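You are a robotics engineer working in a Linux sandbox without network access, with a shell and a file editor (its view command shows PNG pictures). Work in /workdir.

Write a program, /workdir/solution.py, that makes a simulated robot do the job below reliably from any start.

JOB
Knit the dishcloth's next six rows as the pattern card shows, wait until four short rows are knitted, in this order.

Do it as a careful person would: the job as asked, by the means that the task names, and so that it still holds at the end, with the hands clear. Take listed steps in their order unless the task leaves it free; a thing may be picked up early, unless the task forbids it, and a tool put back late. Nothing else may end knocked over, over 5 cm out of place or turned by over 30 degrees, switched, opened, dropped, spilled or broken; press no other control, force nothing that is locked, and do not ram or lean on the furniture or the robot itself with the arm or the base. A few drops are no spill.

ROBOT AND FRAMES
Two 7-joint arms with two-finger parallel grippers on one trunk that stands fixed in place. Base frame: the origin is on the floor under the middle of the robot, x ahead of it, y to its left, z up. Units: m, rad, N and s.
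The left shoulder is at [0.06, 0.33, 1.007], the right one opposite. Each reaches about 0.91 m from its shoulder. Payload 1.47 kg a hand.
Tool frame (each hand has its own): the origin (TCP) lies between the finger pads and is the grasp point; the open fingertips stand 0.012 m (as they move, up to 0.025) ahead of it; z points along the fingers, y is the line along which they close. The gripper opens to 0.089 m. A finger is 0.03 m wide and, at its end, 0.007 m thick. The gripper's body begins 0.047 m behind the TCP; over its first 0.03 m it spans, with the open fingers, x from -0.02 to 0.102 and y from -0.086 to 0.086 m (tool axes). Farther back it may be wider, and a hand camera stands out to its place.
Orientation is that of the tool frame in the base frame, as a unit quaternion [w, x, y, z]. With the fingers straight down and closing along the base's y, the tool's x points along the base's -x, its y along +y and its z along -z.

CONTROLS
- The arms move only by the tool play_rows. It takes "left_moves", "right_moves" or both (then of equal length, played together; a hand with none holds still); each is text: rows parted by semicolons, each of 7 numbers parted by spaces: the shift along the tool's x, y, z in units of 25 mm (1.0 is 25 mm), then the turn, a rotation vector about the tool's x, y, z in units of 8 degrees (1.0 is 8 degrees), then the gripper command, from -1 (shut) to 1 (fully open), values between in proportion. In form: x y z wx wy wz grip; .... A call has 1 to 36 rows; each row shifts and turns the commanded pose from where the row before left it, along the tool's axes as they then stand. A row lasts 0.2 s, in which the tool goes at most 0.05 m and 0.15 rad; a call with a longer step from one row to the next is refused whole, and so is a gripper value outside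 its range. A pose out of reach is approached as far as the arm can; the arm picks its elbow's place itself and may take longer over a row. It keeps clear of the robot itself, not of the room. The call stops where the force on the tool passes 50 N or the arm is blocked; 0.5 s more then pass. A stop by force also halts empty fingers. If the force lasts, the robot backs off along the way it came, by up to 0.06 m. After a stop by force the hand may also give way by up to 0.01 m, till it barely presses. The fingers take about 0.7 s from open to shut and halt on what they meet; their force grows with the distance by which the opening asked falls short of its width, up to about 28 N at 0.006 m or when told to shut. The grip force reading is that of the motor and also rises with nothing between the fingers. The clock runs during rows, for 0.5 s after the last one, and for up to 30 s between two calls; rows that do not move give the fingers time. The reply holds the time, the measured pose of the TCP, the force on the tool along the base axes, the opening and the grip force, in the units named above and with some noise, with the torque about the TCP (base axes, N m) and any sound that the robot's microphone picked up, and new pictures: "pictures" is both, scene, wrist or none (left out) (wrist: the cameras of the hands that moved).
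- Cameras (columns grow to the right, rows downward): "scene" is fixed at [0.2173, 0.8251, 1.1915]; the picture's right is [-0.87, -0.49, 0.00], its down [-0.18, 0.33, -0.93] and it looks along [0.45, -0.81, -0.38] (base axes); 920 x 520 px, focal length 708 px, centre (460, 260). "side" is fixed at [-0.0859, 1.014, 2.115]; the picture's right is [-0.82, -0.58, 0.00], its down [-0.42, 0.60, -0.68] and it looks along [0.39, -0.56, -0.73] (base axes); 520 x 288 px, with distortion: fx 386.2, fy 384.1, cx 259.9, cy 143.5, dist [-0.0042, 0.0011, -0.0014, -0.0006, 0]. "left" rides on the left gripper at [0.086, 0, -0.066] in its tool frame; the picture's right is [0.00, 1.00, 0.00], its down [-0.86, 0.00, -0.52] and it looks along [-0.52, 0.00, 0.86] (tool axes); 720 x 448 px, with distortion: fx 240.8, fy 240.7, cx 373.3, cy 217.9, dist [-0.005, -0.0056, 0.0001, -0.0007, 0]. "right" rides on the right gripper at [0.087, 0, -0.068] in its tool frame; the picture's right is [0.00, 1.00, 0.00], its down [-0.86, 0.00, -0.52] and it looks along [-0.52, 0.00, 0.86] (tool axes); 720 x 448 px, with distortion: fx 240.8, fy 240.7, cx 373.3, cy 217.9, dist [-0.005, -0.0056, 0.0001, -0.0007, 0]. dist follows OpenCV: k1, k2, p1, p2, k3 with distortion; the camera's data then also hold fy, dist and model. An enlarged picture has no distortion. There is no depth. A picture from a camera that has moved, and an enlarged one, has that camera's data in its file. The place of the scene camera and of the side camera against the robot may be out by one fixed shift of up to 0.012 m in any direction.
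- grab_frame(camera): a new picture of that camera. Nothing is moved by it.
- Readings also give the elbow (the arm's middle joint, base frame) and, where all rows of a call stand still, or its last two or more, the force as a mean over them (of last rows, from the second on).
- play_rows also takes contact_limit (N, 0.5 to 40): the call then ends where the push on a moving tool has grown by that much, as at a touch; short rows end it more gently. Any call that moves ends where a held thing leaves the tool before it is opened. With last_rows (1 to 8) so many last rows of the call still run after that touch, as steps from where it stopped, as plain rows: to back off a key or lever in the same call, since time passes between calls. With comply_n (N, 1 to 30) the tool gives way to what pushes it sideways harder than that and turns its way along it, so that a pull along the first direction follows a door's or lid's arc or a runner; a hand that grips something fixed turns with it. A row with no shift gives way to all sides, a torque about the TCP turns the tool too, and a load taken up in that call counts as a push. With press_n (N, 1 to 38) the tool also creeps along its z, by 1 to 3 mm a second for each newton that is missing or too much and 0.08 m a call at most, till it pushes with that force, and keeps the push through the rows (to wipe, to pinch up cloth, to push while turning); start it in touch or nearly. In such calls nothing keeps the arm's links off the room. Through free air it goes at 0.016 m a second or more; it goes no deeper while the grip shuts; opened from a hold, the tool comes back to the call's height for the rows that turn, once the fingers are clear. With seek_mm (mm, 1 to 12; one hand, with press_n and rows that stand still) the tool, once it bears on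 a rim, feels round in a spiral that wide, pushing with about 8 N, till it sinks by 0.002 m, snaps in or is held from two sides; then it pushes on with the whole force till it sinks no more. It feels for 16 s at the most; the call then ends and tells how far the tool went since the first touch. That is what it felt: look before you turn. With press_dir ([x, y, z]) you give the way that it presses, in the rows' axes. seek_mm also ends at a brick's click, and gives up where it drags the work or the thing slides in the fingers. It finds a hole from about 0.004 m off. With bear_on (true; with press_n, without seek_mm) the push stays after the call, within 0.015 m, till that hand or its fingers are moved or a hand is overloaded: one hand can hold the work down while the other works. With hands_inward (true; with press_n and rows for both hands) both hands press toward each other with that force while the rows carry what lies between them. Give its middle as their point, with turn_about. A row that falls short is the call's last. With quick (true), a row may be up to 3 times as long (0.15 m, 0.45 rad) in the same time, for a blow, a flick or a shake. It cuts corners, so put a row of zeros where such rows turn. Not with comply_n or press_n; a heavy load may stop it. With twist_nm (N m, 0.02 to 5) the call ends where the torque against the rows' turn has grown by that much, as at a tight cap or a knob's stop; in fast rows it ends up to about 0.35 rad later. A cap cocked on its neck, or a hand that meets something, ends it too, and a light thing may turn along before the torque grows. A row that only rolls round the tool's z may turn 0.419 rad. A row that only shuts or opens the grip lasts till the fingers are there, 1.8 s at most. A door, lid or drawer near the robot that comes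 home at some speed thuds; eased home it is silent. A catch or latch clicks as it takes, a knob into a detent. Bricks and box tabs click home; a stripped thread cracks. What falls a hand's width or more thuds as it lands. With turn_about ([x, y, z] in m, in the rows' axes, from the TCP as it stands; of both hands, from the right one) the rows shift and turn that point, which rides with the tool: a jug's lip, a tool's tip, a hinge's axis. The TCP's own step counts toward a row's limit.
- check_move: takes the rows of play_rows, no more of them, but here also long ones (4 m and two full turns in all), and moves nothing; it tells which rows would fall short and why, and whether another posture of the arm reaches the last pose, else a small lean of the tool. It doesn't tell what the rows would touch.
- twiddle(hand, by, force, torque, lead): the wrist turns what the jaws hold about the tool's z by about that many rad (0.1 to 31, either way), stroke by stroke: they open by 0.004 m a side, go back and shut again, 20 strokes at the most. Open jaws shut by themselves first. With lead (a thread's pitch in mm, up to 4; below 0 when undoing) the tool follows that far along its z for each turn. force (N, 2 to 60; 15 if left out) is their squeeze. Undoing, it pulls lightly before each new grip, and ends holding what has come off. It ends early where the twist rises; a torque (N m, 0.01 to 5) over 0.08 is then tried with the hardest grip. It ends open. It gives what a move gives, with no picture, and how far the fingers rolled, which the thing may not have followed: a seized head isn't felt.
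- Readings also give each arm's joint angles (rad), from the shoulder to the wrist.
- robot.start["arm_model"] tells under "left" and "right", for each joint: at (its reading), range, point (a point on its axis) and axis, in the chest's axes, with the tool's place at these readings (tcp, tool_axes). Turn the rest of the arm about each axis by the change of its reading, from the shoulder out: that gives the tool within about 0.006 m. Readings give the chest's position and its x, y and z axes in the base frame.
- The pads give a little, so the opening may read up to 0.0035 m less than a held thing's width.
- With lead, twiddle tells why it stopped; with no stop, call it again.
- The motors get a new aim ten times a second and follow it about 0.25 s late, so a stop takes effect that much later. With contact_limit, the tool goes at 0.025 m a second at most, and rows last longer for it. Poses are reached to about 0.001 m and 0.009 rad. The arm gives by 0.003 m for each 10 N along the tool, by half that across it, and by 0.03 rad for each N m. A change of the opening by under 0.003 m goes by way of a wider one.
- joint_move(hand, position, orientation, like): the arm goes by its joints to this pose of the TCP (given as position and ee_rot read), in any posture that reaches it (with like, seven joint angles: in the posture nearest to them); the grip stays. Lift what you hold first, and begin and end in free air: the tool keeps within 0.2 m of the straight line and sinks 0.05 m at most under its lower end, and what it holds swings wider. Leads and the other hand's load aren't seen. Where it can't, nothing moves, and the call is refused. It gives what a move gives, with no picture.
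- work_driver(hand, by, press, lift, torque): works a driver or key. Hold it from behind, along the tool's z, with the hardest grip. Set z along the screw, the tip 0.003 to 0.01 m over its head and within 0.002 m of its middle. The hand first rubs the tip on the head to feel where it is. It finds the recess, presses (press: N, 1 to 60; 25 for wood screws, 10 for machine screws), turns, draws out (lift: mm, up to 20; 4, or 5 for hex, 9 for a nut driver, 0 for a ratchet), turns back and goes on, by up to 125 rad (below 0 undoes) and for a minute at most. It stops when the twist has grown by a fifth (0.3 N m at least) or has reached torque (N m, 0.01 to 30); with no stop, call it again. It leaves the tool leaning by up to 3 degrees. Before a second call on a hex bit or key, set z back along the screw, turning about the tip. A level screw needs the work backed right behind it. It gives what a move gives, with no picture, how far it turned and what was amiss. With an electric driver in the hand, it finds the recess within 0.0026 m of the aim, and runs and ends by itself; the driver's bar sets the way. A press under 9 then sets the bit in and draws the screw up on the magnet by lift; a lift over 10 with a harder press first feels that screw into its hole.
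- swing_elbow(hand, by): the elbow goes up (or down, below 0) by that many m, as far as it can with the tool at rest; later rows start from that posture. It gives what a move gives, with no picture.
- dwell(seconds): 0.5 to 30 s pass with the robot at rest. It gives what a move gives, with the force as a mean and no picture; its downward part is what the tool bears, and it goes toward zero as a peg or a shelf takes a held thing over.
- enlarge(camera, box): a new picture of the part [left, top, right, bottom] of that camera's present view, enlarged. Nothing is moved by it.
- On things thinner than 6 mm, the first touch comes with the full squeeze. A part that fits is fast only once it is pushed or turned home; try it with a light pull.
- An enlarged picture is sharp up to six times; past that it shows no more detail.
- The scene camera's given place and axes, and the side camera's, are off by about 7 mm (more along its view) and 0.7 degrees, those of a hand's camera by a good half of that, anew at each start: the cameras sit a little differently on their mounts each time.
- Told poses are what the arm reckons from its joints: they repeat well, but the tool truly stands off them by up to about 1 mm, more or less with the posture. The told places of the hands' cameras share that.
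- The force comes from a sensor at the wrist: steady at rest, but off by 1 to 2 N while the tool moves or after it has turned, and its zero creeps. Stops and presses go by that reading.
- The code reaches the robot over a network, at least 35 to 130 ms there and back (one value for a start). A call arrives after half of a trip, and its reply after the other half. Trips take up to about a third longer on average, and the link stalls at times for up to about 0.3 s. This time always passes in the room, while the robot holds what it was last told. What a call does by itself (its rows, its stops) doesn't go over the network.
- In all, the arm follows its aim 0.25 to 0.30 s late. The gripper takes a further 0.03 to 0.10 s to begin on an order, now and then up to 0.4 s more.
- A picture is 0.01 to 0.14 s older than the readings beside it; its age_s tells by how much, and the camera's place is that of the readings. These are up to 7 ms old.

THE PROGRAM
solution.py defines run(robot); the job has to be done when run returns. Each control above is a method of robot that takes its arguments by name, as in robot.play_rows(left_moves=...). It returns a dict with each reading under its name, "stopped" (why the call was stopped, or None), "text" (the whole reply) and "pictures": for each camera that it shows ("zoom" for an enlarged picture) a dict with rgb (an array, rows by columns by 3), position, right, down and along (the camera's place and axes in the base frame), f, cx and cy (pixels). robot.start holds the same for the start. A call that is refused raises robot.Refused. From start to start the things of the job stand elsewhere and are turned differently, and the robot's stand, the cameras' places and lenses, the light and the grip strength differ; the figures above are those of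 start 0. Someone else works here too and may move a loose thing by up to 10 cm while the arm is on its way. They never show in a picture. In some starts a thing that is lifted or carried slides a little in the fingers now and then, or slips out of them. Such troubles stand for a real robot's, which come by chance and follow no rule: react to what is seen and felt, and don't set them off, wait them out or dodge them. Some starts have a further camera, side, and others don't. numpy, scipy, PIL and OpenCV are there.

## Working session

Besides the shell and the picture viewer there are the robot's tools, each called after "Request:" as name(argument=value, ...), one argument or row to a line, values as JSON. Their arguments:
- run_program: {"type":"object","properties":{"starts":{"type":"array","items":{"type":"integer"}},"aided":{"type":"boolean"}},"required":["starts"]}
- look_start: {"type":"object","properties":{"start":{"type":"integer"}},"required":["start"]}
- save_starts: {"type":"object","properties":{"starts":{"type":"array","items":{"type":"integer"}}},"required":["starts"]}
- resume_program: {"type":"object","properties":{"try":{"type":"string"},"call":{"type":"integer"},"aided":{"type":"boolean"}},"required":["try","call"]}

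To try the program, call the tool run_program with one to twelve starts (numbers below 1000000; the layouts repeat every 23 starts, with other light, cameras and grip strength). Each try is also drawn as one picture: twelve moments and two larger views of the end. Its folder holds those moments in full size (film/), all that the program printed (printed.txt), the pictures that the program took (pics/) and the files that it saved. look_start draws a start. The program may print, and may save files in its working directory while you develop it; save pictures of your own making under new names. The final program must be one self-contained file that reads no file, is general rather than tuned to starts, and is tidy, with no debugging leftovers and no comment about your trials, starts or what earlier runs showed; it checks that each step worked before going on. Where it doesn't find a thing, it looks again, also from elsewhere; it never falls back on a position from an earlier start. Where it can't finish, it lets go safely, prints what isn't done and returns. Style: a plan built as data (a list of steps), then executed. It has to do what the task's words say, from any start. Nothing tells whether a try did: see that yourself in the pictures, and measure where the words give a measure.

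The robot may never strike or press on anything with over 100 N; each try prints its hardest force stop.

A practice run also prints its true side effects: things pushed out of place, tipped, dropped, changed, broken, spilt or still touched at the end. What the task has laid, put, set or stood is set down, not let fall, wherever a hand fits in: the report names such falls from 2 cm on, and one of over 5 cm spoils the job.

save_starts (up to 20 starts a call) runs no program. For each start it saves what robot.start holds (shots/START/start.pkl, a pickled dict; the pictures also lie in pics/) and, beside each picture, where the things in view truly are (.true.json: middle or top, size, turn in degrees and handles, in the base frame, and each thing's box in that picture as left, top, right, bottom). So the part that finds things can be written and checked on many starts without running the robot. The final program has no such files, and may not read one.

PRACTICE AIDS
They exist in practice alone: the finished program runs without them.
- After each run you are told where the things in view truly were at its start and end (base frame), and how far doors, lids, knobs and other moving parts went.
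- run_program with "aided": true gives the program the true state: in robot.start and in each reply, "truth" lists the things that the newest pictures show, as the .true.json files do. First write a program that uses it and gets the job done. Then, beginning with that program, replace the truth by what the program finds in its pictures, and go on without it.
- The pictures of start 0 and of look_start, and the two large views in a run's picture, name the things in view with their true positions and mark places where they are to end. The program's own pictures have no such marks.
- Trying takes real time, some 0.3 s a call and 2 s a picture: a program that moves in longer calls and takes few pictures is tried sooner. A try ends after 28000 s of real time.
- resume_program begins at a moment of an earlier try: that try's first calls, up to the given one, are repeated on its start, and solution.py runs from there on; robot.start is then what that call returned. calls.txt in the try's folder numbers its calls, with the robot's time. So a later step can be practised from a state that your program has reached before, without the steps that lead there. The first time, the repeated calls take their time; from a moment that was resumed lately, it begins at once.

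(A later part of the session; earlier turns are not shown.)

Request:
run_program(
  starts=[92,93,94,96,97,99,100,102],
  aided=true,
)

```text
start 92: the program ran to its end; ended at 377 s after 133 calls; force stops 0; side effects: none; picture: runs/028_start92/film.png
truly, at the start (base frame, m): knitting machine middle [0.675, -0.05, 0.736], turned -90.0 degrees; stitch dial middle [0.651, 0.226, 0.834], turned to 120.0 degrees (shut 0.0, open 240.0); carriage middle [0.644, 0.226, 0.813], slid to -0.276 (shut -0.44, open 0.44); carriage handle middle [0.687, 0.226, 0.861], turned to 0.0 degrees (shut 0.0, open 80.0); right hold lever middle [0.687, 0.147, 0.805], slid to 0.0 (shut 0.0, open 0.013); left hold lever middle [0.687, 0.304, 0.805], slid to 0.0 (shut 0.0, open 0.013); right slip lever middle [0.713, 0.127, 0.816], slid to 0.0 (shut 0.0, open 0.013); fourteenth left needle middle [0.636, 0.038, 0.795], slid to 0.0695 (shut 0.0, open 0.07); left slip lever middle [0.713, 0.324, 0.816], slid to 0.0 (shut 0.0, open 0.013); thirteenth left needle middle [0.636, 0.031, 0.795], slid to 0.0695 (shut 0.0, open 0.07); twelfth left needle middle [0.636, 0.025, 0.795], slid to 0.0695 (shut 0.0, open 0.07); eleventh left needle middle [0.636, 0.018, 0.795], slid to 0.0695 (shut 0.0, open 0.07); tenth left needle middle [0.636, 0.012, 0.795], slid to 0.0695 (shut 0.0, open 0.07); ninth left needle middle [0.636, 0.005, 0.795], slid to 0.0695 (shut 0.0, open 0.07); eighth left needle middle [0.636, -0.001, 0.795], slid to 0.0695 (shut 0.0, open 0.07); seventh left needle middle [0.636, -0.008, 0.795], slid to 0.0695 (shut 0.0, open 0.07)
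truly, at the end (base frame, m): knitting machine middle [0.675, -0.05, 0.736], turned -90.0 degrees; stitch dial middle [0.651, 0.224, 0.834], turned to 120.0 degrees (shut 0.0, open 240.0); carriage middle [0.644, 0.224, 0.813], slid to -0.2737 (shut -0.44, open 0.44); carriage handle middle [0.687, 0.223, 0.861], turned to 0.0 degrees (shut 0.0, open 80.0); left hold lever middle [0.687, 0.302, 0.805], slid to 0.0 (shut 0.0, open 0.013); fifty-fourth right needle middle [0.705, -0.398, 0.795], slid to 0.0 (shut 0.0, open 0.07); fifty-fifth right needle middle [0.705, -0.404, 0.795], slid to 0.0 (shut 0.0, open 0.07); fifty-third right needle middle [0.705, -0.391, 0.795], slid to 0.0 (shut 0.0, open 0.07); fifty-sixth right needle middle [0.705, -0.411, 0.795], slid to 0.0 (shut 0.0, open 0.07); fifty-second right needle middle [0.705, -0.385, 0.795], slid to 0.0 (shut 0.0, open 0.07); fifty-seventh right needle middle [0.705, -0.417, 0.795], slid to 0.0 (shut 0.0, open 0.07); fifty-first right needle middle [0.705, -0.378, 0.795], slid to 0.0 (shut 0.0, open 0.07); fifty-eighth right needle middle [0.705, -0.424, 0.795], slid to 0.0 (shut 0.0, open 0.07); fiftieth right needle middle [0.705, -0.372, 0.795], slid to 0.0 (shut 0.0, open 0.07); fifty-ninth right needle middle [0.705, -0.43, 0.795], slid to 0.0 (shut 0.0, open 0.07); forty-ninth right needle middle [0.705, -0.365, 0.795], slid to 0.0 (shut 0.0, open 0.07)
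truly, parts that move: stitch dial turns from 0 (shut) to 240 (open) degrees: 120 at the start, 120 to 120 on the way, 120 at the end; carriage slides from -440 (shut) to 440 (open) mm: -276 at the start, -276 to 227.8 on the way, -273.7 at the end; carriage handle turns from 0 (shut) to 80 (open) degrees: 0 at the start, 0 to 0 on the way, 0 at the end; right hold lever slides from 0 (shut) to 13 (open) mm: 0 at the start, 0 to 13 on the way, -0 at the end; left hold lever slides from 0 (shut) to 13 (open) mm: 0 at the start, 0 to 0 on the way, 0 at the end; right slip lever slides from 0 (shut) to 13 (open) mm: 0 at the start, 0 to 0 on the way, 0 at the end; fourteenth left needle slides from 0 (shut) to 70 (open) mm: 69.5 at the start, 22.1 to 69.5 on the way, 22.1 at the end; left slip lever slides from 0 (shut) to 13 (open) mm: 0 at the start, 0 to 0 on the way, 0 at the end
Rows 30 to 35 are knitted.

start 93: the program ran to its end; ended at 137 s after 54 calls; force stops 0; side effects: none; picture: runs/028_start93/film.png
truly, at the start (base frame, m): knitting machine middle [0.575, 0.0, 0.736], turned -90.0 degrees; twenty-sixth right needle middle [0.606, -0.166, 0.795], slid to 0.0 (shut 0.0, open 0.07); twenty-fifth right needle middle [0.606, -0.159, 0.795], slid to 0.0 (shut 0.0, open 0.07); twenty-seventh right needle middle [0.606, -0.172, 0.795], slid to 0.0 (shut 0.0, open 0.07); twenty-fourth right needle middle [0.606, -0.153, 0.795], slid to 0.0 (shut 0.0, open 0.07); twenty-eighth right needle middle [0.606, -0.179, 0.795], slid to 0.0 (shut 0.0, open 0.07); twenty-third right needle middle [0.606, -0.146, 0.795], slid to 0.0 (shut 0.0, open 0.07); twenty-ninth right needle middle [0.606, -0.185, 0.795], slid to 0.0 (shut 0.0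, open 0.07); twenty-second right needle middle [0.606, -0.14, 0.795], slid to 0.0 (shut 0.0, open 0.07); thirtieth right needle middle [0.606, -0.192, 0.795], slid to 0.0 (shut 0.0, open 0.07); twenty-first right needle middle [0.606, -0.133, 0.795], slid to 0.0 (shut 0.0, open 0.07); thirty-first right needle middle [0.606, -0.198, 0.795], slid to 0.0 (shut 0.0, open 0.07); twentieth right needle middle [0.606, -0.127, 0.795], slid to 0.0 (shut 0.0, open 0.07); thirty-second right needle middle [0.606, -0.205, 0.795], slid to 0.0 (shut 0.0, open 0.07); nineteenth right needle middle [0.606, -0.12, 0.795], slid to 0.0 (shut 0.0, open 0.07); thirty-third right needle middle [0.606, -0.211, 0.795], slid to 0.0 (shut 0.0, open 0.07)
truly, at the end (base frame, m): knitting machine middle [0.575, 0.0, 0.736], turned -90.0 degrees; stitch dial middle [0.551, 0.274, 0.834], turned to 120.0 degrees (shut 0.0, open 240.0); carriage middle [0.544, 0.274, 0.813], slid to -0.2738 (shut -0.44, open 0.44); carriage handle middle [0.587, 0.274, 0.861], turned to -0.0 degrees (shut 0.0, open 80.0); left hold lever middle [0.587, 0.352, 0.805], slid to 0.0 (shut 0.0, open 0.013); left slip lever middle [0.613, 0.372, 0.816], slid to 0.0 (shut 0.0, open 0.013); sixty-first left needle middle [0.606, 0.393, 0.795], slid to 0.0 (shut 0.0, open 0.07); sixtieth left needle middle [0.606, 0.387, 0.795], slid to 0.0 (shut 0.0, open 0.07); sixty-second left needle middle [0.606, 0.4, 0.795], slid to 0.0 (shut 0.0, open 0.07); fifty-ninth left needle middle [0.606, 0.38, 0.795], slid to 0.0 (shut 0.0, open 0.07); sixty-third left needle middle [0.606, 0.406, 0.795], slid to 0.0 (shut 0.0, open 0.07); fifty-eighth left needle middle [0.606, 0.374, 0.795], slid to 0.0 (shut 0.0, open 0.07); sixty-fourth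 left needle middle [0.606, 0.413, 0.795], slid to 0.0 (shut 0.0, open 0.07); sixty-fifth left needle middle [0.606, 0.419, 0.795], slid to 0.0 (shut 0.0, open 0.07); sixty-sixth left needle middle [0.606, 0.426, 0.795], slid to 0.0 (shut 0.0, open 0.07); sixty-seventh left needle middle [0.606, 0.432, 0.795], slid to 0.0 (shut 0.0, open 0.07)
truly, parts that move: twenty-sixth right needle slides from 0 (shut) to 70 (open) mm: 0 at the start, 0 to 0 on the way, 0 at the end; twenty-fifth right needle slides from 0 (shut) to 70 (open) mm: 0 at the start, 0 to 0 on the way, 0 at the end; twenty-seventh right needle slides from 0 (shut) to 70 (open) mm: 0 at the start, 0 to 0 on the way, 0 at the end; twenty-fourth right needle slides from 0 (shut) to 70 (open) mm: 0 at the start, 0 to 0 on the way, 0 at the end; twenty-eighth right needle slides from 0 (shut) to 70 (open) mm: 0 at the start, 0 to 0 on the way, 0 at the end; twenty-third right needle slides from 0 (shut) to 70 (open) mm: 0 at the start, 0 to 0 on the way, 0 at the end; twenty-ninth right needle slides from 0 (shut) to 70 (open) mm: 0 at the start, 0 to 0 on the way, 0 at the end; twenty-second right needle slides from 0 (shut) to 70 (open) mm: 0 at the start, 0 to 0 on the way, 0 at the end
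Stopped at 'knit back, row 31': the right hand did not get where it was sent.
Not done: knit back, row 31; right hold lever to I; two needles out at the right; knit across, short row 32; knit back, short row 33; two more needles out at the right; knit across, short row 34; knit back, short row 35; hands clear

start 94: the program ran to its end; ended at 377 s after 133 calls; force stops 0; side effects: none; picture: runs/028_start94/film.png
truly, at the start (base frame, m): knitting machine middle [0.625, 0.1, 0.736], turned -90.0 degrees; carriage handle middle [0.637, 0.376, 0.861], turned to 0.0 degrees (shut 0.0, open 80.0); stitch dial middle [0.601, 0.376, 0.834], turned to 120.0 degrees (shut 0.0, open 240.0); carriage middle [0.594, 0.376, 0.813], slid to -0.276 (shut -0.44, open 0.44); right hold lever middle [0.637, 0.297, 0.805], slid to 0.0 (shut 0.0, open 0.013); right slip lever middle [0.663, 0.277, 0.816], slid to 0.0 (shut 0.0, open 0.013); twenty-seventh left needle middle [0.656, 0.272, 0.795], slid to 0.0 (shut 0.0, open 0.07); twenty-sixth left needle middle [0.656, 0.266, 0.795], slid to 0.0 (shut 0.0, open 0.07); twenty-fifth left needle middle [0.656, 0.259, 0.795], slid to 0.0 (shut 0.0, open 0.07); twenty-fourth left needle middle [0.656, 0.253, 0.795], slid to 0.0 (shut 0.0, open 0.07); twenty-third left needle middle [0.656, 0.246, 0.795], slid to 0.0 (shut 0.0, open 0.07); twenty-second left needle middle [0.656, 0.24, 0.795], slid to 0.0 (shut 0.0, open 0.07); fourteenth left needle middle [0.586, 0.188, 0.795], slid to 0.0695 (shut 0.0, open 0.07); twenty-first left needle middle [0.656, 0.233, 0.795], slid to 0.0 (shut 0.0, open 0.07); twentieth left needle middle [0.656, 0.227, 0.795], slid to 0.0 (shut 0.0, open 0.07); thirteenth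 left needle middle [0.586, 0.181, 0.795], slid to 0.0695 (shut 0.0, open 0.07)
truly, at the end (base frame, m): knitting machine middle [0.625, 0.1, 0.736], turned -90.0 degrees; stitch dial middle [0.601, 0.374, 0.834], turned to 120.0 degrees (shut 0.0, open 240.0); carriage middle [0.594, 0.374, 0.813], slid to -0.2738 (shut -0.44, open 0.44); carriage handle middle [0.637, 0.374, 0.861], turned to 0.0 degrees (shut 0.0, open 80.0); left hold lever middle [0.637, 0.452, 0.805], slid to 0.0 (shut 0.0, open 0.013); left slip lever middle [0.663, 0.472, 0.816], slid to 0.0 (shut 0.0, open 0.013); fifty-fourth right needle middle [0.656, -0.248, 0.795], slid to 0.0 (shut 0.0, open 0.07); fifty-fifth right needle middle [0.656, -0.254, 0.795], slid to 0.0 (shut 0.0, open 0.07); fifty-third right needle middle [0.656, -0.241, 0.795], slid to 0.0 (shut 0.0, open 0.07); fifty-sixth right needle middle [0.656, -0.261, 0.795], slid to 0.0 (shut 0.0, open 0.07); fifty-second right needle middle [0.656, -0.235, 0.795], slid to 0.0 (shut 0.0, open 0.07); fifty-seventh right needle middle [0.656, -0.267, 0.795], slid to 0.0 (shut 0.0, open 0.07); fifty-first right needle middle [0.656, -0.228, 0.795], slid to 0.0 (shut 0.0, open 0.07); fifty-eighth right needle middle [0.656, -0.274, 0.795], slid to 0.0 (shut 0.0, open 0.07); fiftieth right needle middle [0.656, -0.222, 0.795], slid to 0.0 (shut 0.0, open 0.07); fifty-ninth right needle middle [0.656, -0.28, 0.795], slid to 0.0 (shut 0.0, open 0.07)
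truly, parts that move: carriage handle turns from 0 (shut) to 80 (open) degrees: 0 at the start, 0 to 0 on the way, 0 at the end; stitch dial turns from 0 (shut) to 240 (open) degrees: 120 at the start, 120 to 120 on the way, 120 at the end; carriage slides from -440 (shut) to 440 (open) mm: -276 at the start, -276 to 228.3 on the way, -273.8 at the end; right hold lever slides from 0 (shut) to 13 (open) mm: 0 at the start, 0 to 13 on the way, -0 at the end; right slip lever slides from 0 (shut) to 13 (open) mm: 0 at the start, 0 to 0 on the way, 0 at the end; twenty-seventh left needle slides from 0 (shut) to 70 (open) mm: 0 at the start, 0 to 0 on the way, 0 at the end; twenty-sixth left needle slides from 0 (shut) to 70 (open) mm: 0 at the start, 0 to 0 on the way, 0 at the end; twenty-fifth left needle slides from 0 (shut) to 70 (open) mm: 0 at the start, 0 to 0 on the way, 0 at the end
Rows 30 to 35 are knitted.

start 96: the program ran to its end; ended at 376 s after 135 calls; force stops 0; side effects: none; picture: runs/028_start96/film.png
truly, at the start (base frame, m): knitting machine middle [0.575, -0.1, 0.736], turned -90.0 degrees; thirty-sixth right needle middle [0.605, -0.331, 0.795], slid to 0.0 (shut 0.0, open 0.07); thirty-seventh right needle middle [0.605, -0.337, 0.795], slid to 0.0 (shut 0.0, open 0.07); thirty-fifth right needle middle [0.605, -0.324, 0.795], slid to 0.0 (shut 0.0, open 0.07); thirty-eighth right needle middle [0.605, -0.344, 0.795], slid to 0.0 (shut 0.0, open 0.07); thirty-fourth right needle middle [0.605, -0.318, 0.795], slid to 0.0 (shut 0.0, open 0.07); thirty-ninth right needle middle [0.605, -0.35, 0.795], slid to 0.0 (shut 0.0, open 0.07); thirty-third right needle middle [0.605, -0.311, 0.795], slid to 0.0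 (shut 0.0, open 0.07); fortieth right needle middle [0.605, -0.357, 0.795], slid to 0.0 (shut 0.0, open 0.07); thirty-second right needle middle [0.605, -0.305, 0.795], slid to 0.0 (shut 0.0, open 0.07); forty-first right needle middle [0.605, -0.363, 0.795], slid to 0.0 (shut 0.0, open 0.07); thirty-first right needle middle [0.605, -0.298, 0.795], slid to 0.0 (shut 0.0, open 0.07); forty-second right needle middle [0.605, -0.37, 0.795], slid to 0.0 (shut 0.0, open 0.07); thirtieth right needle middle [0.605, -0.292, 0.795], slid to 0.0 (shut 0.0, open 0.07); forty-third right needle middle [0.605, -0.376, 0.795], slid to 0.0 (shut 0.0, open 0.07); twenty-ninth right needle middle [0.606, -0.285, 0.795], slid to 0.0 (shut 0.0, open 0.07)
truly, at the end (base frame, m): knitting machine middle [0.575, -0.1, 0.736], turned -90.0 degrees; stitch dial middle [0.551, 0.175, 0.834], turned to 120.0 degrees (shut 0.0, open 240.0); carriage middle [0.544, 0.175, 0.813], slid to -0.2754 (shut -0.44, open 0.44); carriage handle middle [0.587, 0.175, 0.861], turned to 0.0 degrees (shut 0.0, open 80.0); left hold lever middle [0.587, 0.254, 0.805], slid to 0.0 (shut 0.0, open 0.013); left slip lever middle [0.613, 0.274, 0.816], slid to 0.0 (shut 0.0, open 0.013); fifty-fourth right needle middle [0.605, -0.448, 0.795], slid to 0.0 (shut 0.0, open 0.07); fifty-fifth right needle middle [0.605, -0.454, 0.795], slid to 0.0 (shut 0.0, open 0.07); fifty-third right needle middle [0.605, -0.441, 0.795], slid to 0.0 (shut 0.0, open 0.07); fifty-sixth right needle middle [0.605, -0.461, 0.795], slid to 0.0 (shut 0.0, open 0.07); fifty-second right needle middle [0.605, -0.435, 0.795], slid to 0.0 (shut 0.0, open 0.07); fifty-seventh right needle middle [0.605, -0.467, 0.795], slid to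 0.0 (shut 0.0, open 0.07); fifty-first right needle middle [0.605, -0.428, 0.795], slid to 0.0 (shut 0.0, open 0.07); fifty-eighth right needle middle [0.605, -0.474, 0.795], slid to 0.0 (shut 0.0, open 0.07); fiftieth right needle middle [0.605, -0.422, 0.795], slid to 0.0 (shut 0.0, open 0.07); fifty-ninth right needle middle [0.605, -0.48, 0.795], slid to 0.0 (shut 0.0, open 0.07)
truly, parts that move: thirty-sixth right needle slides from 0 (shut) to 70 (open) mm: 0 at the start, 0 to 0 on the way, 0 at the end; thirty-seventh right needle slides from 0 (shut) to 70 (open) mm: 0 at the start, 0 to 0 on the way, 0 at the end; thirty-fifth right needle slides from 0 (shut) to 70 (open) mm: 0 at the start, 0 to 0 on the way, 0 at the end; thirty-eighth right needle slides from 0 (shut) to 70 (open) mm: 0 at the start, 0 to 0 on the way, 0 at the end; thirty-fourth right needle slides from 0 (shut) to 70 (open) mm: 0 at the start, 0 to 0 on the way, 0 at the end; thirty-ninth right needle slides from 0 (shut) to 70 (open) mm: 0 at the start, 0 to 0 on the way, 0 at the end; thirty-third right needle slides from 0 (shut) to 70 (open) mm: 0 at the start, 0 to 0 on the way, 0 at the end; fortieth right needle slides from 0 (shut) to 70 (open) mm: 0 at the start, 0 to 0 on the way, 0 at the end
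Rows 30 to 35 are knitted.

start 97: the program ran to its end; ended at 383 s after 134 calls; force stops 0; side effects: none; picture: runs/028_start97/film.png
truly, at the start (base frame, m): knitting machine middle [0.575, 0.05, 0.736], turned -90.0 degrees; carriage handle middle [0.587, 0.326, 0.861], turned to 0.0 degrees (shut 0.0, open 80.0); stitch dial middle [0.551, 0.326, 0.834], turned to 120.0 degrees (shut 0.0, open 240.0); carriage middle [0.544, 0.326, 0.813], slid to -0.276 (shut -0.44, open 0.44); right slip lever middle [0.613, 0.227, 0.816], slid to 0.0 (shut 0.0, open 0.013); right hold lever middle [0.587, 0.247, 0.805], slid to 0.0 (shut 0.0, open 0.013); twenty-seventh left needle middle [0.606, 0.222, 0.795], slid to 0.0 (shut 0.0, open 0.07); twenty-sixth left needle middle [0.606, 0.216, 0.795], slid to 0.0 (shut 0.0, open 0.07); twenty-fifth left needle middle [0.606, 0.209, 0.795], slid to 0.0 (shut 0.0, open 0.07); left hold lever middle [0.587, 0.404, 0.805], slid to 0.0 (shut 0.0, open 0.013); twenty-fourth left needle middle [0.606, 0.203, 0.795], slid to 0.0 (shut 0.0, open 0.07); twenty-third left needle middle [0.606, 0.196, 0.795], slid to 0.0 (shut 0.0, open 0.07); left slip lever middle [0.613, 0.424, 0.816], slid to 0.0 (shut 0.0, open 0.013); twenty-second left needle middle [0.606, 0.19, 0.795], slid to 0.0 (shut 0.0, open 0.07); twenty-first left needle middle [0.606, 0.183, 0.795], slid to 0.0 (shut 0.0, open 0.07); twentieth left needle middle [0.606, 0.177, 0.795], slid to 0.0 (shut 0.0, open 0.07)
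truly, at the end (base frame, m): knitting machine middle [0.575, 0.05, 0.736], turned -90.0 degrees; stitch dial middle [0.551, 0.324, 0.834], turned to 120.0 degrees (shut 0.0, open 240.0); carriage middle [0.544, 0.324, 0.813], slid to -0.2742 (shut -0.44, open 0.44); carriage handle middle [0.587, 0.324, 0.861], turned to 0.0 degrees (shut 0.0, open 80.0); left hold lever middle [0.587, 0.403, 0.805], slid to 0.0 (shut 0.0, open 0.013); left slip lever middle [0.613, 0.423, 0.816], slid to 0.0 (shut 0.0, open 0.013); fifty-fourth right needle middle [0.605, -0.298, 0.795], slid to 0.0 (shut 0.0, open 0.07); fifty-fifth right needle middle [0.605, -0.304, 0.795], slid to 0.0 (shut 0.0, open 0.07); fifty-third right needle middle [0.605, -0.291, 0.795], slid to 0.0 (shut 0.0, open 0.07); fifty-sixth right needle middle [0.605, -0.311, 0.795], slid to 0.0 (shut 0.0, open 0.07); fifty-second right needle middle [0.606, -0.285, 0.795], slid to 0.0 (shut 0.0, open 0.07); fifty-seventh right needle middle [0.605, -0.317, 0.795], slid to 0.0 (shut 0.0, open 0.07); fifty-first right needle middle [0.606, -0.278, 0.795], slid to 0.0 (shut 0.0, open 0.07); fifty-eighth right needle middle [0.605, -0.324, 0.795], slid to 0.0 (shut 0.0, open 0.07); fiftieth right needle middle [0.606, -0.272, 0.795], slid to 0.0 (shut 0.0, open 0.07); fifty-ninth right needle middle [0.605, -0.33, 0.795], slid to 0.0 (shut 0.0, open 0.07)
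truly, parts that move: carriage handle turns from 0 (shut) to 80 (open) degrees: 0 at the start, 0 to 0 on the way, 0 at the end; stitch dial turns from 0 (shut) to 240 (open) degrees: 120 at the start, 120 to 120 on the way, 120 at the end; carriage slides from -440 (shut) to 440 (open) mm: -276 at the start, -276 to 227.8 on the way, -274.2 at the end; right slip lever slides from 0 (shut) to 13 (open) mm: 0 at the start, 0 to 0 on the way, 0 at the end; right hold lever slides from 0 (shut) to 13 (open) mm: 0 at the start, 0 to 13 on the way, -0 at the end; twenty-seventh left needle slides from 0 (shut) to 70 (open) mm: 0 at the start, 0 to 0 on the way, 0 at the end; twenty-sixth left needle slides from 0 (shut) to 70 (open) mm: 0 at the start, 0 to 0 on the way, 0 at the end; twenty-fifth left needle slides from 0 (shut) to 70 (open) mm: 0 at the start, 0 to 0 on the way, 0 at the end
Rows 30 to 35 are knitted.

start 99: the program ran to its end; ended at 379 s after 133 calls; force stops 0; side effects: none; picture: runs/028_start99/film.png
truly, at the start (base frame, m): knitting machine middle [0.625, 0.05, 0.736], turned -90.0 degrees; carriage handle middle [0.637, 0.326, 0.861], turned to 0.0 degrees (shut 0.0, open 80.0); stitch dial middle [0.601, 0.326, 0.834], turned to 120.0 degrees (shut 0.0, open 240.0); carriage middle [0.594, 0.326, 0.813], slid to -0.276 (shut -0.44, open 0.44); right hold lever middle [0.637, 0.247, 0.805], slid to 0.0 (shut 0.0, open 0.013); right slip lever middle [0.663, 0.227, 0.816], slid to 0.0 (shut 0.0, open 0.013); left hold lever middle [0.637, 0.405, 0.805], slid to 0.0 (shut 0.0, open 0.013); twenty-seventh left needle middle [0.656, 0.222, 0.795], slid to 0.0 (shut 0.0, open 0.07); twenty-sixth left needle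 middle [0.656, 0.216, 0.795], slid to 0.0 (shut 0.0, open 0.07); left slip lever middle [0.663, 0.425, 0.816], slid to 0.0 (shut 0.0, open 0.013); twenty-fifth left needle middle [0.656, 0.209, 0.795], slid to 0.0 (shut 0.0, open 0.07); twenty-fourth left needle middle [0.656, 0.203, 0.795], slid to 0.0 (shut 0.0, open 0.07); twenty-third left needle middle [0.656, 0.196, 0.795], slid to 0.0 (shut 0.0, open 0.07); twenty-second left needle middle [0.656, 0.19, 0.795], slid to 0.0 (shut 0.0, open 0.07); fifty-eighth left needle middle [0.656, 0.424, 0.795], slid to 0.0 (shut 0.0, open 0.07); fifty-ninth left needle middle [0.656, 0.43, 0.795], slid to 0.0 (shut 0.0, open 0.07)
truly, at the end (base frame, m): knitting machine middle [0.625, 0.05, 0.736], turned -90.0 degrees; stitch dial middle [0.601, 0.326, 0.834], turned to 120.0 degrees (shut 0.0, open 240.0); carriage middle [0.594, 0.326, 0.813], slid to -0.2762 (shut -0.44, open 0.44); carriage handle middle [0.637, 0.326, 0.861], turned to 0.0 degrees (shut 0.0, open 80.0); left hold lever middle [0.637, 0.405, 0.805], slid to 0.0 (shut 0.0, open 0.013); left slip lever middle [0.663, 0.425, 0.816], slid to 0.0 (shut 0.0, open 0.013); fifty-fourth right needle middle [0.656, -0.298, 0.795], slid to 0.0 (shut 0.0, open 0.07); fifty-fifth right needle middle [0.656, -0.304, 0.795], slid to 0.0 (shut 0.0, open 0.07); fifty-third right needle middle [0.656, -0.291, 0.795], slid to 0.0 (shut 0.0, open 0.07); fifty-sixth right needle middle [0.656, -0.311, 0.795], slid to 0.0 (shut 0.0, open 0.07); fifty-second right needle middle [0.656, -0.285, 0.795], slid to 0.0 (shut 0.0, open 0.07); sixtieth left needle middle [0.656, 0.437, 0.795], slid to 0.0 (shut 0.0, open 0.07); sixty-first left needle middle [0.656, 0.443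, 0.795], slid to 0.0 (shut 0.0, open 0.07); fifty-seventh right needle middle [0.656, -0.317, 0.795], slid to 0.0 (shut 0.0, open 0.07); fifty-ninth left needle middle [0.656, 0.43, 0.795], slid to 0.0 (shut 0.0, open 0.07); sixty-second left needle middle [0.656, 0.45, 0.795], slid to 0.0 (shut 0.0, open 0.07)
truly, parts that move: carriage handle turns from 0 (shut) to 80 (open) degrees: 0 at the start, 0 to 0 on the way, 0 at the end; stitch dial turns from 0 (shut) to 240 (open) degrees: 120 at the start, 120 to 120 on the way, 120 at the end; carriage slides from -440 (shut) to 440 (open) mm: -276 at the start, -276.2 to 227.8 on the way, -276.2 at the end; right hold lever slides from 0 (shut) to 13 (open) mm: 0 at the start, 0 to 13 on the way, -0 at the end; right slip lever slides from 0 (shut) to 13 (open) mm: 0 at the start, 0 to 0 on the way, 0 at the end; left hold lever slides from 0 (shut) to 13 (open) mm: 0 at the start, 0 to 0 on the way, 0 at the end; twenty-seventh left needle slides from 0 (shut) to 70 (open) mm: 0 at the start, 0 to 0 on the way, 0 at the end; twenty-sixth left needle slides from 0 (shut) to 70 (open) mm: 0 at the start, 0 to 0 on the way, 0 at the end
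Rows 30 to 35 are knitted.

start 100: the program ran to its end; ended at 364 s after 131 calls; force stops 0; side effects: comb clip on the floor; picture: runs/028_start100/film.png
truly, at the start (base frame, m): knitting machine middle [0.675, -0.05, 0.736], turned -90.0 degrees; stitch dial middle [0.651, 0.226, 0.834], turned to 120.0 degrees (shut 0.0, open 240.0); carriage middle [0.644, 0.226, 0.813], slid to -0.276 (shut -0.44, open 0.44); carriage handle middle [0.687, 0.226, 0.861], turned to 0.0 degrees (shut 0.0, open 80.0); fourteenth left needle middle [0.636, 0.038, 0.795], slid to 0.0695 (shut 0.0, open 0.07); thirteenth left needle middle [0.636, 0.031, 0.795], slid to 0.0695 (shut 0.0, open 0.07); twelfth left needle middle [0.636, 0.025, 0.795], slid to 0.0695 (shut 0.0, open 0.07); eleventh left needle middle [0.636, 0.018, 0.795], slid to 0.0695 (shut 0.0, open 0.07); tenth left needle middle [0.636, 0.012, 0.795], slid to 0.0695 (shut 0.0, open 0.07); ninth left needle middle [0.636, 0.005, 0.795], slid to 0.0695 (shut 0.0, open 0.07); right hold lever middle [0.687, 0.147, 0.805], slid to 0.0 (shut 0.0, open 0.013); eighth left needle middle [0.636, -0.001, 0.795], slid to 0.0695 (shut 0.0, open 0.07); seventh left needle middle [0.636, -0.008, 0.795], slid to 0.0695 (shut 0.0, open 0.07); sixth left needle middle [0.636, -0.014, 0.795], slid to 0.0695 (shut 0.0, open 0.07); fifth left needle middle [0.636, -0.021, 0.795], slid to 0.0695 (shut 0.0, open 0.07); knitting middle [0.607, -0.002, 0.756], its own corners [[0.608, 0.028, 0.717], [0.607, -0.053, 0.745], [0.608, -0.05, 0.781], [0.608, 0.046, 0.781]], 18% lying open
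truly, at the end (base frame, m): knitting machine middle [0.675, -0.05, 0.736], turned -90.0 degrees; stitch dial middle [0.651, 0.226, 0.834], turned to 120.0 degrees (shut 0.0, open 240.0); carriage middle [0.644, 0.226, 0.813], slid to -0.2762 (shut -0.44, open 0.44); carriage handle middle [0.687, 0.226, 0.861], turned to 0.0 degrees (shut 0.0, open 80.0); left hold lever middle [0.687, 0.305, 0.805], slid to 0.0 (shut 0.0, open 0.013); fifty-fourth right needle middle [0.705, -0.398, 0.795], slid to 0.0 (shut 0.0, open 0.07); fifty-fifth right needle middle [0.705, -0.404, 0.795], slid to 0.0 (shut 0.0, open 0.07); fifty-third right needle middle [0.705, -0.391, 0.795], slid to 0.0 (shut 0.0, open 0.07); fifty-sixth right needle middle [0.705, -0.411, 0.795], slid to 0.0 (shut 0.0, open 0.07); fifty-second right needle middle [0.705, -0.385, 0.795], slid to 0.0 (shut 0.0, open 0.07); fifty-seventh right needle middle [0.705, -0.417, 0.795], slid to 0.0 (shut 0.0, open 0.07); fifty-first right needle middle [0.705, -0.378, 0.795], slid to 0.0 (shut 0.0, open 0.07); fifty-eighth right needle middle [0.705, -0.424, 0.795], slid to 0.0 (shut 0.0, open 0.07); fiftieth right needle middle [0.705, -0.372, 0.795], slid to 0.0 (shut 0.0, open 0.07); fifty-ninth right needle middle [0.705, -0.43, 0.795], slid to 0.0 (shut 0.0, open 0.07); forty-ninth right needle middle [0.705, -0.365, 0.795], slid to 0.0 (shut 0.0, open 0.07)
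truly, parts that move: stitch dial turns from 0 (shut) to 240 (open) degrees: 120 at the start, 120 to 120 on the way, 120 at the end; carriage slides from -440 (shut) to 440 (open) mm: -276 at the start, -276.2 to 228.7 on the way, -276.2 at the end; carriage handle turns from 0 (shut) to 80 (open) degrees: 0 at the start, 0 to 0 on the way, 0 at the end; fourteenth left needle slides from 0 (shut) to 70 (open) mm: 69.5 at the start, 22.1 to 69.5 on the way, 22.1 at the end; thirteenth left needle slides from 0 (shut) to 70 (open) mm: 69.5 at the start, 22.1 to 69.5 on the way, 22.1 at the end; twelfth left needle slides from 0 (shut) to 70 (open) mm: 69.5 at the start, 22.1 to 69.5 on the way, 22.1 at the end; eleventh left needle slides from 0 (shut) to 70 (open) mm: 69.5 at the start, 22.1 to 69.5 on the way, 22.1 at the end; tenth left needle slides from 0 (shut) to 70 (open) mm: 69.5 at the start, 22.1 to 69.5 on the way, 22.1 at the end
Rows 30 to 35 are knitted.

start 102: the program ran to its end; ended at 371 s after 133 calls; force stops 0; side effects: none; picture: runs/028_start102/film.png
truly, at the start (base frame, m): knitting machine middle [0.675, 0.05, 0.736], turned -90.0 degrees; thirty-sixth right needle middle [0.706, -0.181, 0.795], slid to 0.0 (shut 0.0, open 0.07); thirty-seventh right needle middle [0.706, -0.187, 0.795], slid to 0.0 (shut 0.0, open 0.07); thirty-fifth right needle middle [0.706, -0.174, 0.795], slid to 0.0 (shut 0.0, open 0.07); thirty-eighth right needle middle [0.706, -0.194, 0.795], slid to 0.0 (shut 0.0, open 0.07); thirty-fourth right needle middle [0.706, -0.168, 0.795], slid to 0.0 (shut 0.0, open 0.07); thirty-ninth right needle middle [0.706, -0.2, 0.795], slid to 0.0 (shut 0.0, open 0.07); thirty-third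 right needle middle [0.706, -0.161, 0.795], slid to 0.0 (shut 0.0, open 0.07); fortieth right needle middle [0.706, -0.207, 0.795], slid to 0.0 (shut 0.0, open 0.07); thirty-second right needle middle [0.706, -0.155, 0.795], slid to 0.0 (shut 0.0, open 0.07); forty-first right needle middle [0.706, -0.213, 0.795], slid to 0.0 (shut 0.0, open 0.07); thirty-first right needle middle [0.706, -0.148, 0.795], slid to 0.0 (shut 0.0, open 0.07); forty-second right needle middle [0.706, -0.22, 0.795], slid to 0.0 (shut 0.0, open 0.07); thirtieth right needle middle [0.706, -0.142, 0.795], slid to 0.0 (shut 0.0, open 0.07); forty-third right needle middle [0.706, -0.226, 0.795], slid to 0.0 (shut 0.0, open 0.07); twenty-ninth right needle middle [0.706, -0.135, 0.795], slid to 0.0 (shut 0.0, open 0.07)
truly, at the end (base frame, m): knitting machine middle [0.675, 0.05, 0.736], turned -90.0 degrees; stitch dial middle [0.651, 0.326, 0.834], turned to 120.0 degrees (shut 0.0, open 240.0); carriage middle [0.644, 0.326, 0.813], slid to -0.2764 (shut -0.44, open 0.44); carriage handle middle [0.687, 0.326, 0.861], turned to 0.0 degrees (shut 0.0, open 80.0); left hold lever middle [0.687, 0.405, 0.805], slid to 0.0 (shut 0.0, open 0.013); left slip lever middle [0.713, 0.425, 0.816], slid to 0.0 (shut 0.0, open 0.013); sixty-first left needle middle [0.706, 0.443, 0.795], slid to 0.0 (shut 0.0, open 0.07); sixtieth left needle middle [0.706, 0.437, 0.795], slid to 0.0 (shut 0.0, open 0.07); sixty-second left needle middle [0.706, 0.45, 0.795], slid to 0.0 (shut 0.0, open 0.07); fifty-ninth left needle middle [0.706, 0.43, 0.795], slid to 0.0 (shut 0.0, open 0.07); sixty-third left needle middle [0.706, 0.456, 0.795], slid to 0.0 (shut 0.0, open 0.07); fifty-eighth left needle middle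 [0.706, 0.424, 0.795], slid to 0.0 (shut 0.0, open 0.07); sixty-fourth left needle middle [0.706, 0.463, 0.795], slid to 0.0 (shut 0.0, open 0.07); sixty-fifth left needle middle [0.706, 0.469, 0.795], slid to 0.0 (shut 0.0, open 0.07); fifty-fourth right needle middle [0.705, -0.298, 0.795], slid to 0.0 (shut 0.0, open 0.07); fifty-fifth right needle middle [0.705, -0.304, 0.795], slid to 0.0 (shut 0.0, open 0.07)
truly, parts that move: thirty-sixth right needle slides from 0 (shut) to 70 (open) mm: 0 at the start, 0 to 0 on the way, 0 at the end; thirty-seventh right needle slides from 0 (shut) to 70 (open) mm: 0 at the start, 0 to 0 on the way, 0 at the end; thirty-fifth right needle slides from 0 (shut) to 70 (open) mm: 0 at the start, 0 to 0 on the way, 0 at the end; thirty-eighth right needle slides from 0 (shut) to 70 (open) mm: 0 at the start, 0 to 0 on the way, 0 at the end; thirty-fourth right needle slides from 0 (shut) to 70 (open) mm: 0 at the start, 0 to 0 on the way, 0 at the end; thirty-ninth right needle slides from 0 (shut) to 70 (open) mm: 0 at the start, 0 to 0 on the way, 0 at the end; thirty-third right needle slides from 0 (shut) to 70 (open) mm: 0 at the start, 0 to 0 on the way, 0 at the end; fortieth right needle slides from 0 (shut) to 70 (open) mm: 0 at the start, 0 to 0 on the way, 0 at the end
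Rows 30 to 35 are knitted.
```

```bash
cd /workdir; tail -16 runs/028_start93/log.txt; echo; grep -n "thud" runs/028_start*/log.txt; echo; sed -n 1,60p runs/028_start100/log.txt | cut -c1-170
```

```text
read_carriage view 8 -227.0
read_needles view 9 eeeeeewwwwwwwwwwwwwwweeeee
read_counter view 10 30
   real 81 s
STEP knit {'way': 'back', 'row': 31}
   l t=100.2 go   [-150.  390.  140.] miss [-1.4  0.2 -0.4] F [-0.5  0.5  0. ] q [ 0.5 -0.5 -0.6  2.5 -0.3  1.  -2.1] ez 1.29  
   r t=101.8 go   [ -94. -339.  120.] miss [-0.8 -0.7 -0.3] F [-0.9  0.3  0.8] q [ 0.8 -0.5 -1.   2.5 -0.2  0.7 -2. ] ez 1.27  
   r t=103.3 go   [ -94. -339.   50.] miss [ 0.8 -0.2  0.5] F [-1.1  0.5  0.8] q [ 1.  -0.4 -1.2  2.6 -0.1  0.5 -2.2] ez 1.28  
   r t=105.9 feel [ -94. -339.   14.] miss [ 0.6 -0.5  0.1] F [0.1 0.1 0. ] q [ 1.2 -0.3 -1.4  2.6 -0.1  0.4 -2.2] ez 1.29  
   r t=128.0 feel [-94. 186.  14.] miss [ 2.2 -2.5  2.4] F [ 0.4 -3.  -0.8] q [ 3.1 -1.  -1.9  1.8 -1.4  0.9 -0.4] ez 1.14  
   r t=129.6 go   [-94.  168.5  60. ] miss [0.5 1.6 0.7] F [ 0.  -0.1  0.1] q [ 3.  -1.  -1.8  1.8 -1.3  1.  -0.5] ez 1.16  
   r t=130.8 go   [-150. -350.  140.] miss [  2.1 469.8  -2.5] F [ 0.4 -0.1 -0.2] q [ 3.1 -1.  -1.6  1.6 -1.1  1.5 -0.6] ez 1.16  
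STEP clear_hands {}
   l t=132.4 go   [-150.  390.  140.] miss [0.7 0.1 0.1] F [-0.3  0.   0.1] q [ 0.5 -0.5 -0.6  2.5 -0.3  1.  -2.1] ez 1.29  
   r t=137.0 go   [-150. -350.  140.] miss [0.2 0.4 3.8] F [ 0.  -0.1 -0.1] q [ 1.5 -1.4 -1.   2.4 -1.2  1.8 -1.3] ez 1.07  
   real 6 s

runs/028_start100/log.txt:44:   l t=87.8 feel [ -94. -138.   14.] miss [ 0.7  0.1 -0.2] F [0.3 2.8 2.3] q [ 1.   0.8 -0.2  1.5  0.3  0.6 -1.5] ez 1.18  ['heard: thud']

STEP find_machine {}
   l t=1.8 go   [ 380.  180. 1000.] miss [ 0.1 -0.2 -0.3] F [-0.2  0.5  0. ] q [ 0.6 -0.6 -0.1  2.6 -0.2  1.  -2.5] ez 1.28  
   r t=3.6 go   [ 380. -180. 1000.] miss [ 0.4 -0.7 -0.2] F [-0.1  0.  -0.2] q [ 1.2 -0.7 -0.6  2.5 -0.6  1.1 -2.2] ez 1.25  
knitting_places view -1 [array([613.8,   3.1, 738.8])]
   r t=6.6 go   [-150. -350.  140.] miss [0.1 0.5 0.6] F [-0.1 -0.1  0.2] q [ 1.2 -0.3 -1.3  2.2 -0.4  1.  -2.1] ez 1.29  
   l t=9.2 go   [-150.   80.  140.] miss [ 0.1 -0.1  0.4] F [-0.3  0.5 -0.3] q [ 0.7  0.2 -0.   1.9 -0.1  0.9 -2.2] ez 1.29  
   l t=11.0 go   [-120.   50.  180.] miss [-0.1 -0.2  0.4] F [-0.2  0.6 -0.2] q [ 0.7  0.2 -0.   1.9 -0.4  0.8 -2.2] ez 1.29  
match_caps view 0 (array([  4.6,   6.4, -14. ]), np.float64(0.38), 24)
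   l t=13.3 go   [ 0. 50. 70.] miss [ 0.4 -0.3  0.2] F [-0.2  0.4  0.3] q [ 0.8  0.8 -0.1  1.2 -0.6  1.1 -2.1] ez 1.17  
match_caps view 1 (array([ 1.1, -0.9,  0. ]), np.float64(0.31), 20)
   l t=16.2 go   [20. 60. 90.] miss [-0.5 -0.1 -0.2] F [-0.2  0.3  0.3] q [ 0.6  0.6 -0.1  1.6 -0.2  0.5 -1.5] ez 1.22  
match_caps view 2 (array([ 0.2, -0.9,  1. ]), np.float64(-0.4), 20)
   l t=18.9 go   [-60.  50. 140.] miss [ 0.4  0.  -0.1] F [-0.3  0.5  0.1] q [ 0.5  0.4  0.1  1.7 -0.4  0.7 -2.3] ez 1.26  
match_caps view 3 (array([-0.9,  1.2, -1. ]), np.float64(0.47), 20)
adjust view 3 (array([673.2, -49.6, 803.4]), np.float64(0.01), array([ 0. ,  1.1,  2.1, -3.1,  1.4,  3.6]), np.float64(0.25))
read_needles view 4 eeeeeeooooooooooooooweeeee
read_carriage view 5 277.3
   real 36 s
STEP needles_out {'count': 1}
   l t=21.2 go   [30.  94.2 30. ] miss [0.2 0.1 0.3] F [-0.2  0.4  0.3] q [ 0.5  0.6 -0.   1.6 -0.4  0.5 -2.4] ez 1.21  
   l t=24.0 feel [55.3 94.2  8. ] miss [-0.1  0.1  0.2] F [-0.5  0.1 -0.3] q [ 0.4  0.8 -0.   1.5 -0.4  0.5 -2.4] ez 1.18  
   l t=26.4 feel [55.3 94.2 -5.5] miss [ 0.  -0.1 -0.1] F [0.3 0.3 0.3] q [ 0.4  0.8 -0.   1.5 -0.4  0.5 -2.4] ez 1.18  
   l t=29.6 feel [ 2.5 94.2 -5.5] miss [1.1 0.3 1.7] F [2.6 0.2 1.8] q [ 0.5  0.6 -0.1  1.7 -0.5  0.4 -2.2] ez 1.21  
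   l t=31.4 go   [ 0.  94.2 50. ] miss [-0.8 -0.4 -0.6] F [ 0.1 -0.3 -0.1] q [ 0.5  0.5 -0.   1.7 -0.5  0.5 -2.3] ez 1.23  
   l t=33.2 go   [-60.  50. 140.] miss [-0.8 -0.3 -0.4] F [ 0.  -0.3 -0.3] q [ 0.5  0.4  0.1  1.7 -0.4  0.7 -2.3] ez 1.26  
read_needles view 6 eeeeeeoooooooooooooooeeeee
   real 36 s
STEP set_lever {'mark': 'II'}
   l t=37.3 go   [  1.  155.3  40. ] miss [-0.5 -0.1 -0.6] F [ 0.2 -0.4 -0.1] q [ 0.7  0.9 -0.3  1.2 -0.3  1.2 -0.9] ez 1.16  
   l t=39.2 feel [  1.  170.3  32. ] miss [ 0.5  0.3 -0. ] F [ 0.  -0.1  0. ] q [ 0.7  0.8 -0.3  1.2 -0.2  1.2 -0.9] ez 1.17  
   l t=42.0 feel [  1.  180.3  17. ] miss [ 0.1 -0.5  0.8] F [-0.1 -0.1 -0.2] q [ 0.7  0.8 -0.3  1.3 -0.3  1.1 -0.9] ez 1.17  
   l t=47.6 feel [-21.6 180.3  17. ] miss [2.3 1.9 1.3] F [5.5 0.6 0.8] q [ 0.7  0.8 -0.3  1.4 -0.3  1.1 -0.9] ez 1.19  ['heard: click']
   l t=49.4 feel [-12.  182.2  18.3] miss [-2.8 -1.6 -2.1] F [ 0.  -0.2  0. ] q [ 0.7  0.8 -0.3  1.4 -0.3  1.1 -0.9] ez 1.18  
   l t=50.8 go   [-12.  155.3  45. ] miss [-0.   0.3 -0.3] F [0.  0.1 0. ] q [ 0.7  0.8 -0.3  1.2 -0.3  1.2 -0.9] ez 1.17  
   l t=52.6 go   [-40.  50.  70.] miss [0.3 0.1 0.5] F [-0.1  0.   0.4] q [ 0.8  0.6 -0.2  1.4 -0.3  1.  -1.1] ez 1.21  
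   l t=55.8 go   [-60.  50. 140.] miss [ 0.1  0.2 -0.3] F [-0.2  0.   0. ] q [ 0.6  0.4  0.   1.7 -0.4  0.7 -2.3] ez 1.26  
read_carriage view 7 277.0
   real 29 s
STEP knit {'way': 'across', 'row': 30}
   l t=59.9 go   [-150.  390.  140.] miss [1.1 0.  0.2] F [-0.1 -0.3  0.4] q [ 0.2 -0.1 -0.2  2.2 -0.   0.9 -2.2] ez 1.30  
   l t=61.5 go   [-94. 389. 120.] miss [ 0.1 -0.4 -0.5] F [-0.4 -0.2  0.1] q [ 0.1  0.  -0.3  2.1  0.4  0.8 -2.5] ez 1.30  
   l t=63.1 go   [-94. 389.  50.] miss [-0.2  0.2 -0.7] F [ 0.  -0.4  0.2] q [ 0.1  0.2 -0.3  2.2  0.6  0.6 -2.6] ez 1.29  
   l t=65.7 feel [-94. 389.  14.] miss [-0.  -0.2  0.8] F [-0.2  0.3 -0.1] q [ 0.1  0.2 -0.2  2.2  0.7  0.6 -2.7] ez 1.28  
   l t=87.8 feel [ -94. -138.   14.] miss [ 0.7  0.1 -0.2] F [0.3 2.8 2.3] q [ 1.   0.8 -0.2  1.5  0.3  0.6 -1.5] ez 1.18  ['heard: thud']
   l t=89.4 go   [ -94.  -122.9   60. ] miss [-0.9 -1.4 -1.3] F [ 0.1 -0.2 -0.2] q [ 1.   0.7 -0.3  1.5  0.3  0.6 -1.5] ez 1.21  
   l t=92.0 go   [-150.   80.  140.] miss [ 0.3  0.5 -0.1] F [0.  0.1 0.1] q [ 0.9  0.2 -0.3  1.9 -0.1  0.9 -2.3] ez 1.28  
   l t=93.8 go   [-60.  50. 140.] miss [-0.3 -0.1  0.1] F [-0.3  0.4  0.4] q [ 0.8  0.4 -0.3  1.7 -0.2  0.7 -2.4] ez 1.26  
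read_carriage view 8 -230.2
read_needles view 9 eeeeeewwwwwwwwwwwwwwweeeee
read_counter view 10 30
   real 94 s
STEP knit {'way': 'back', 'row': 31}
   l t=98.0 go   [-150.  390.  140.] miss [-0.9  0.1 -1.2] F [ 0.  -0.2  0.3] q [ 0.5 -0.1 -0.5  2.2 -0.   0.9 -2.2] ez 1.30  
   r t=99.6 go   [ -94.  -342.2  120. ] miss [-0.4 -0.1 -0.2] F [-0.1  0.2  0.5] q [ 1.5 -0.5 -1.7  2.1 -0.2  0.8 -2.1] ez 1.26  
   unwind right [ 104.9 -472.  1265. ] [ 135.  -343.  1295.2] tool moved [-0.1  0.5 -0.6] [ 0.   0.1 -0.3  2.1  0.5  0.9 -2.6] 102.1
   r t=103.7 go   [ -94.  -342.2   50. ] miss [-0.5 -0.4  0.2] F [-0.1  0.4  0.5] q [ 0.   0.2 -0.3  2.2  0.6  0.7 -2.7] ez 1.28  
   r t=106.3 feel [ -94.  -342.2   14. ] miss [ 0.3  0.1 -0.2] F [-0.3  0.   0.1] q [ 0.   0.3 -0.3  2.2  0.7  0.6 -2.8] ez 1.28  
   r t=128.3 feel [-94. 186.  14.] miss [ 1.3 -2.9  0.9] F [ 0.2 -3.1  0.6] q [ 0.9  0.6 -0.2  1.7  0.3  0.5 -1.5] ez 1.21  
   r t=129.9 go   [-94.  168.1  60. ] miss [-0.7  1.8  0.3] F [ 0.1 -0.3  0. ] q [ 0.9  0.5 -0.2  1.7  0.2  0.6 -1.5] ez 1.23  
   r t=134.7 go   [-150. -350.  140.] miss [ 0.6 -1.  -1.6] F [ 0.1  0.3 -0.1] q [ 0.4 -0.  -0.6  2.2 -0.   0.9 -2.3] ez 1.30  
```

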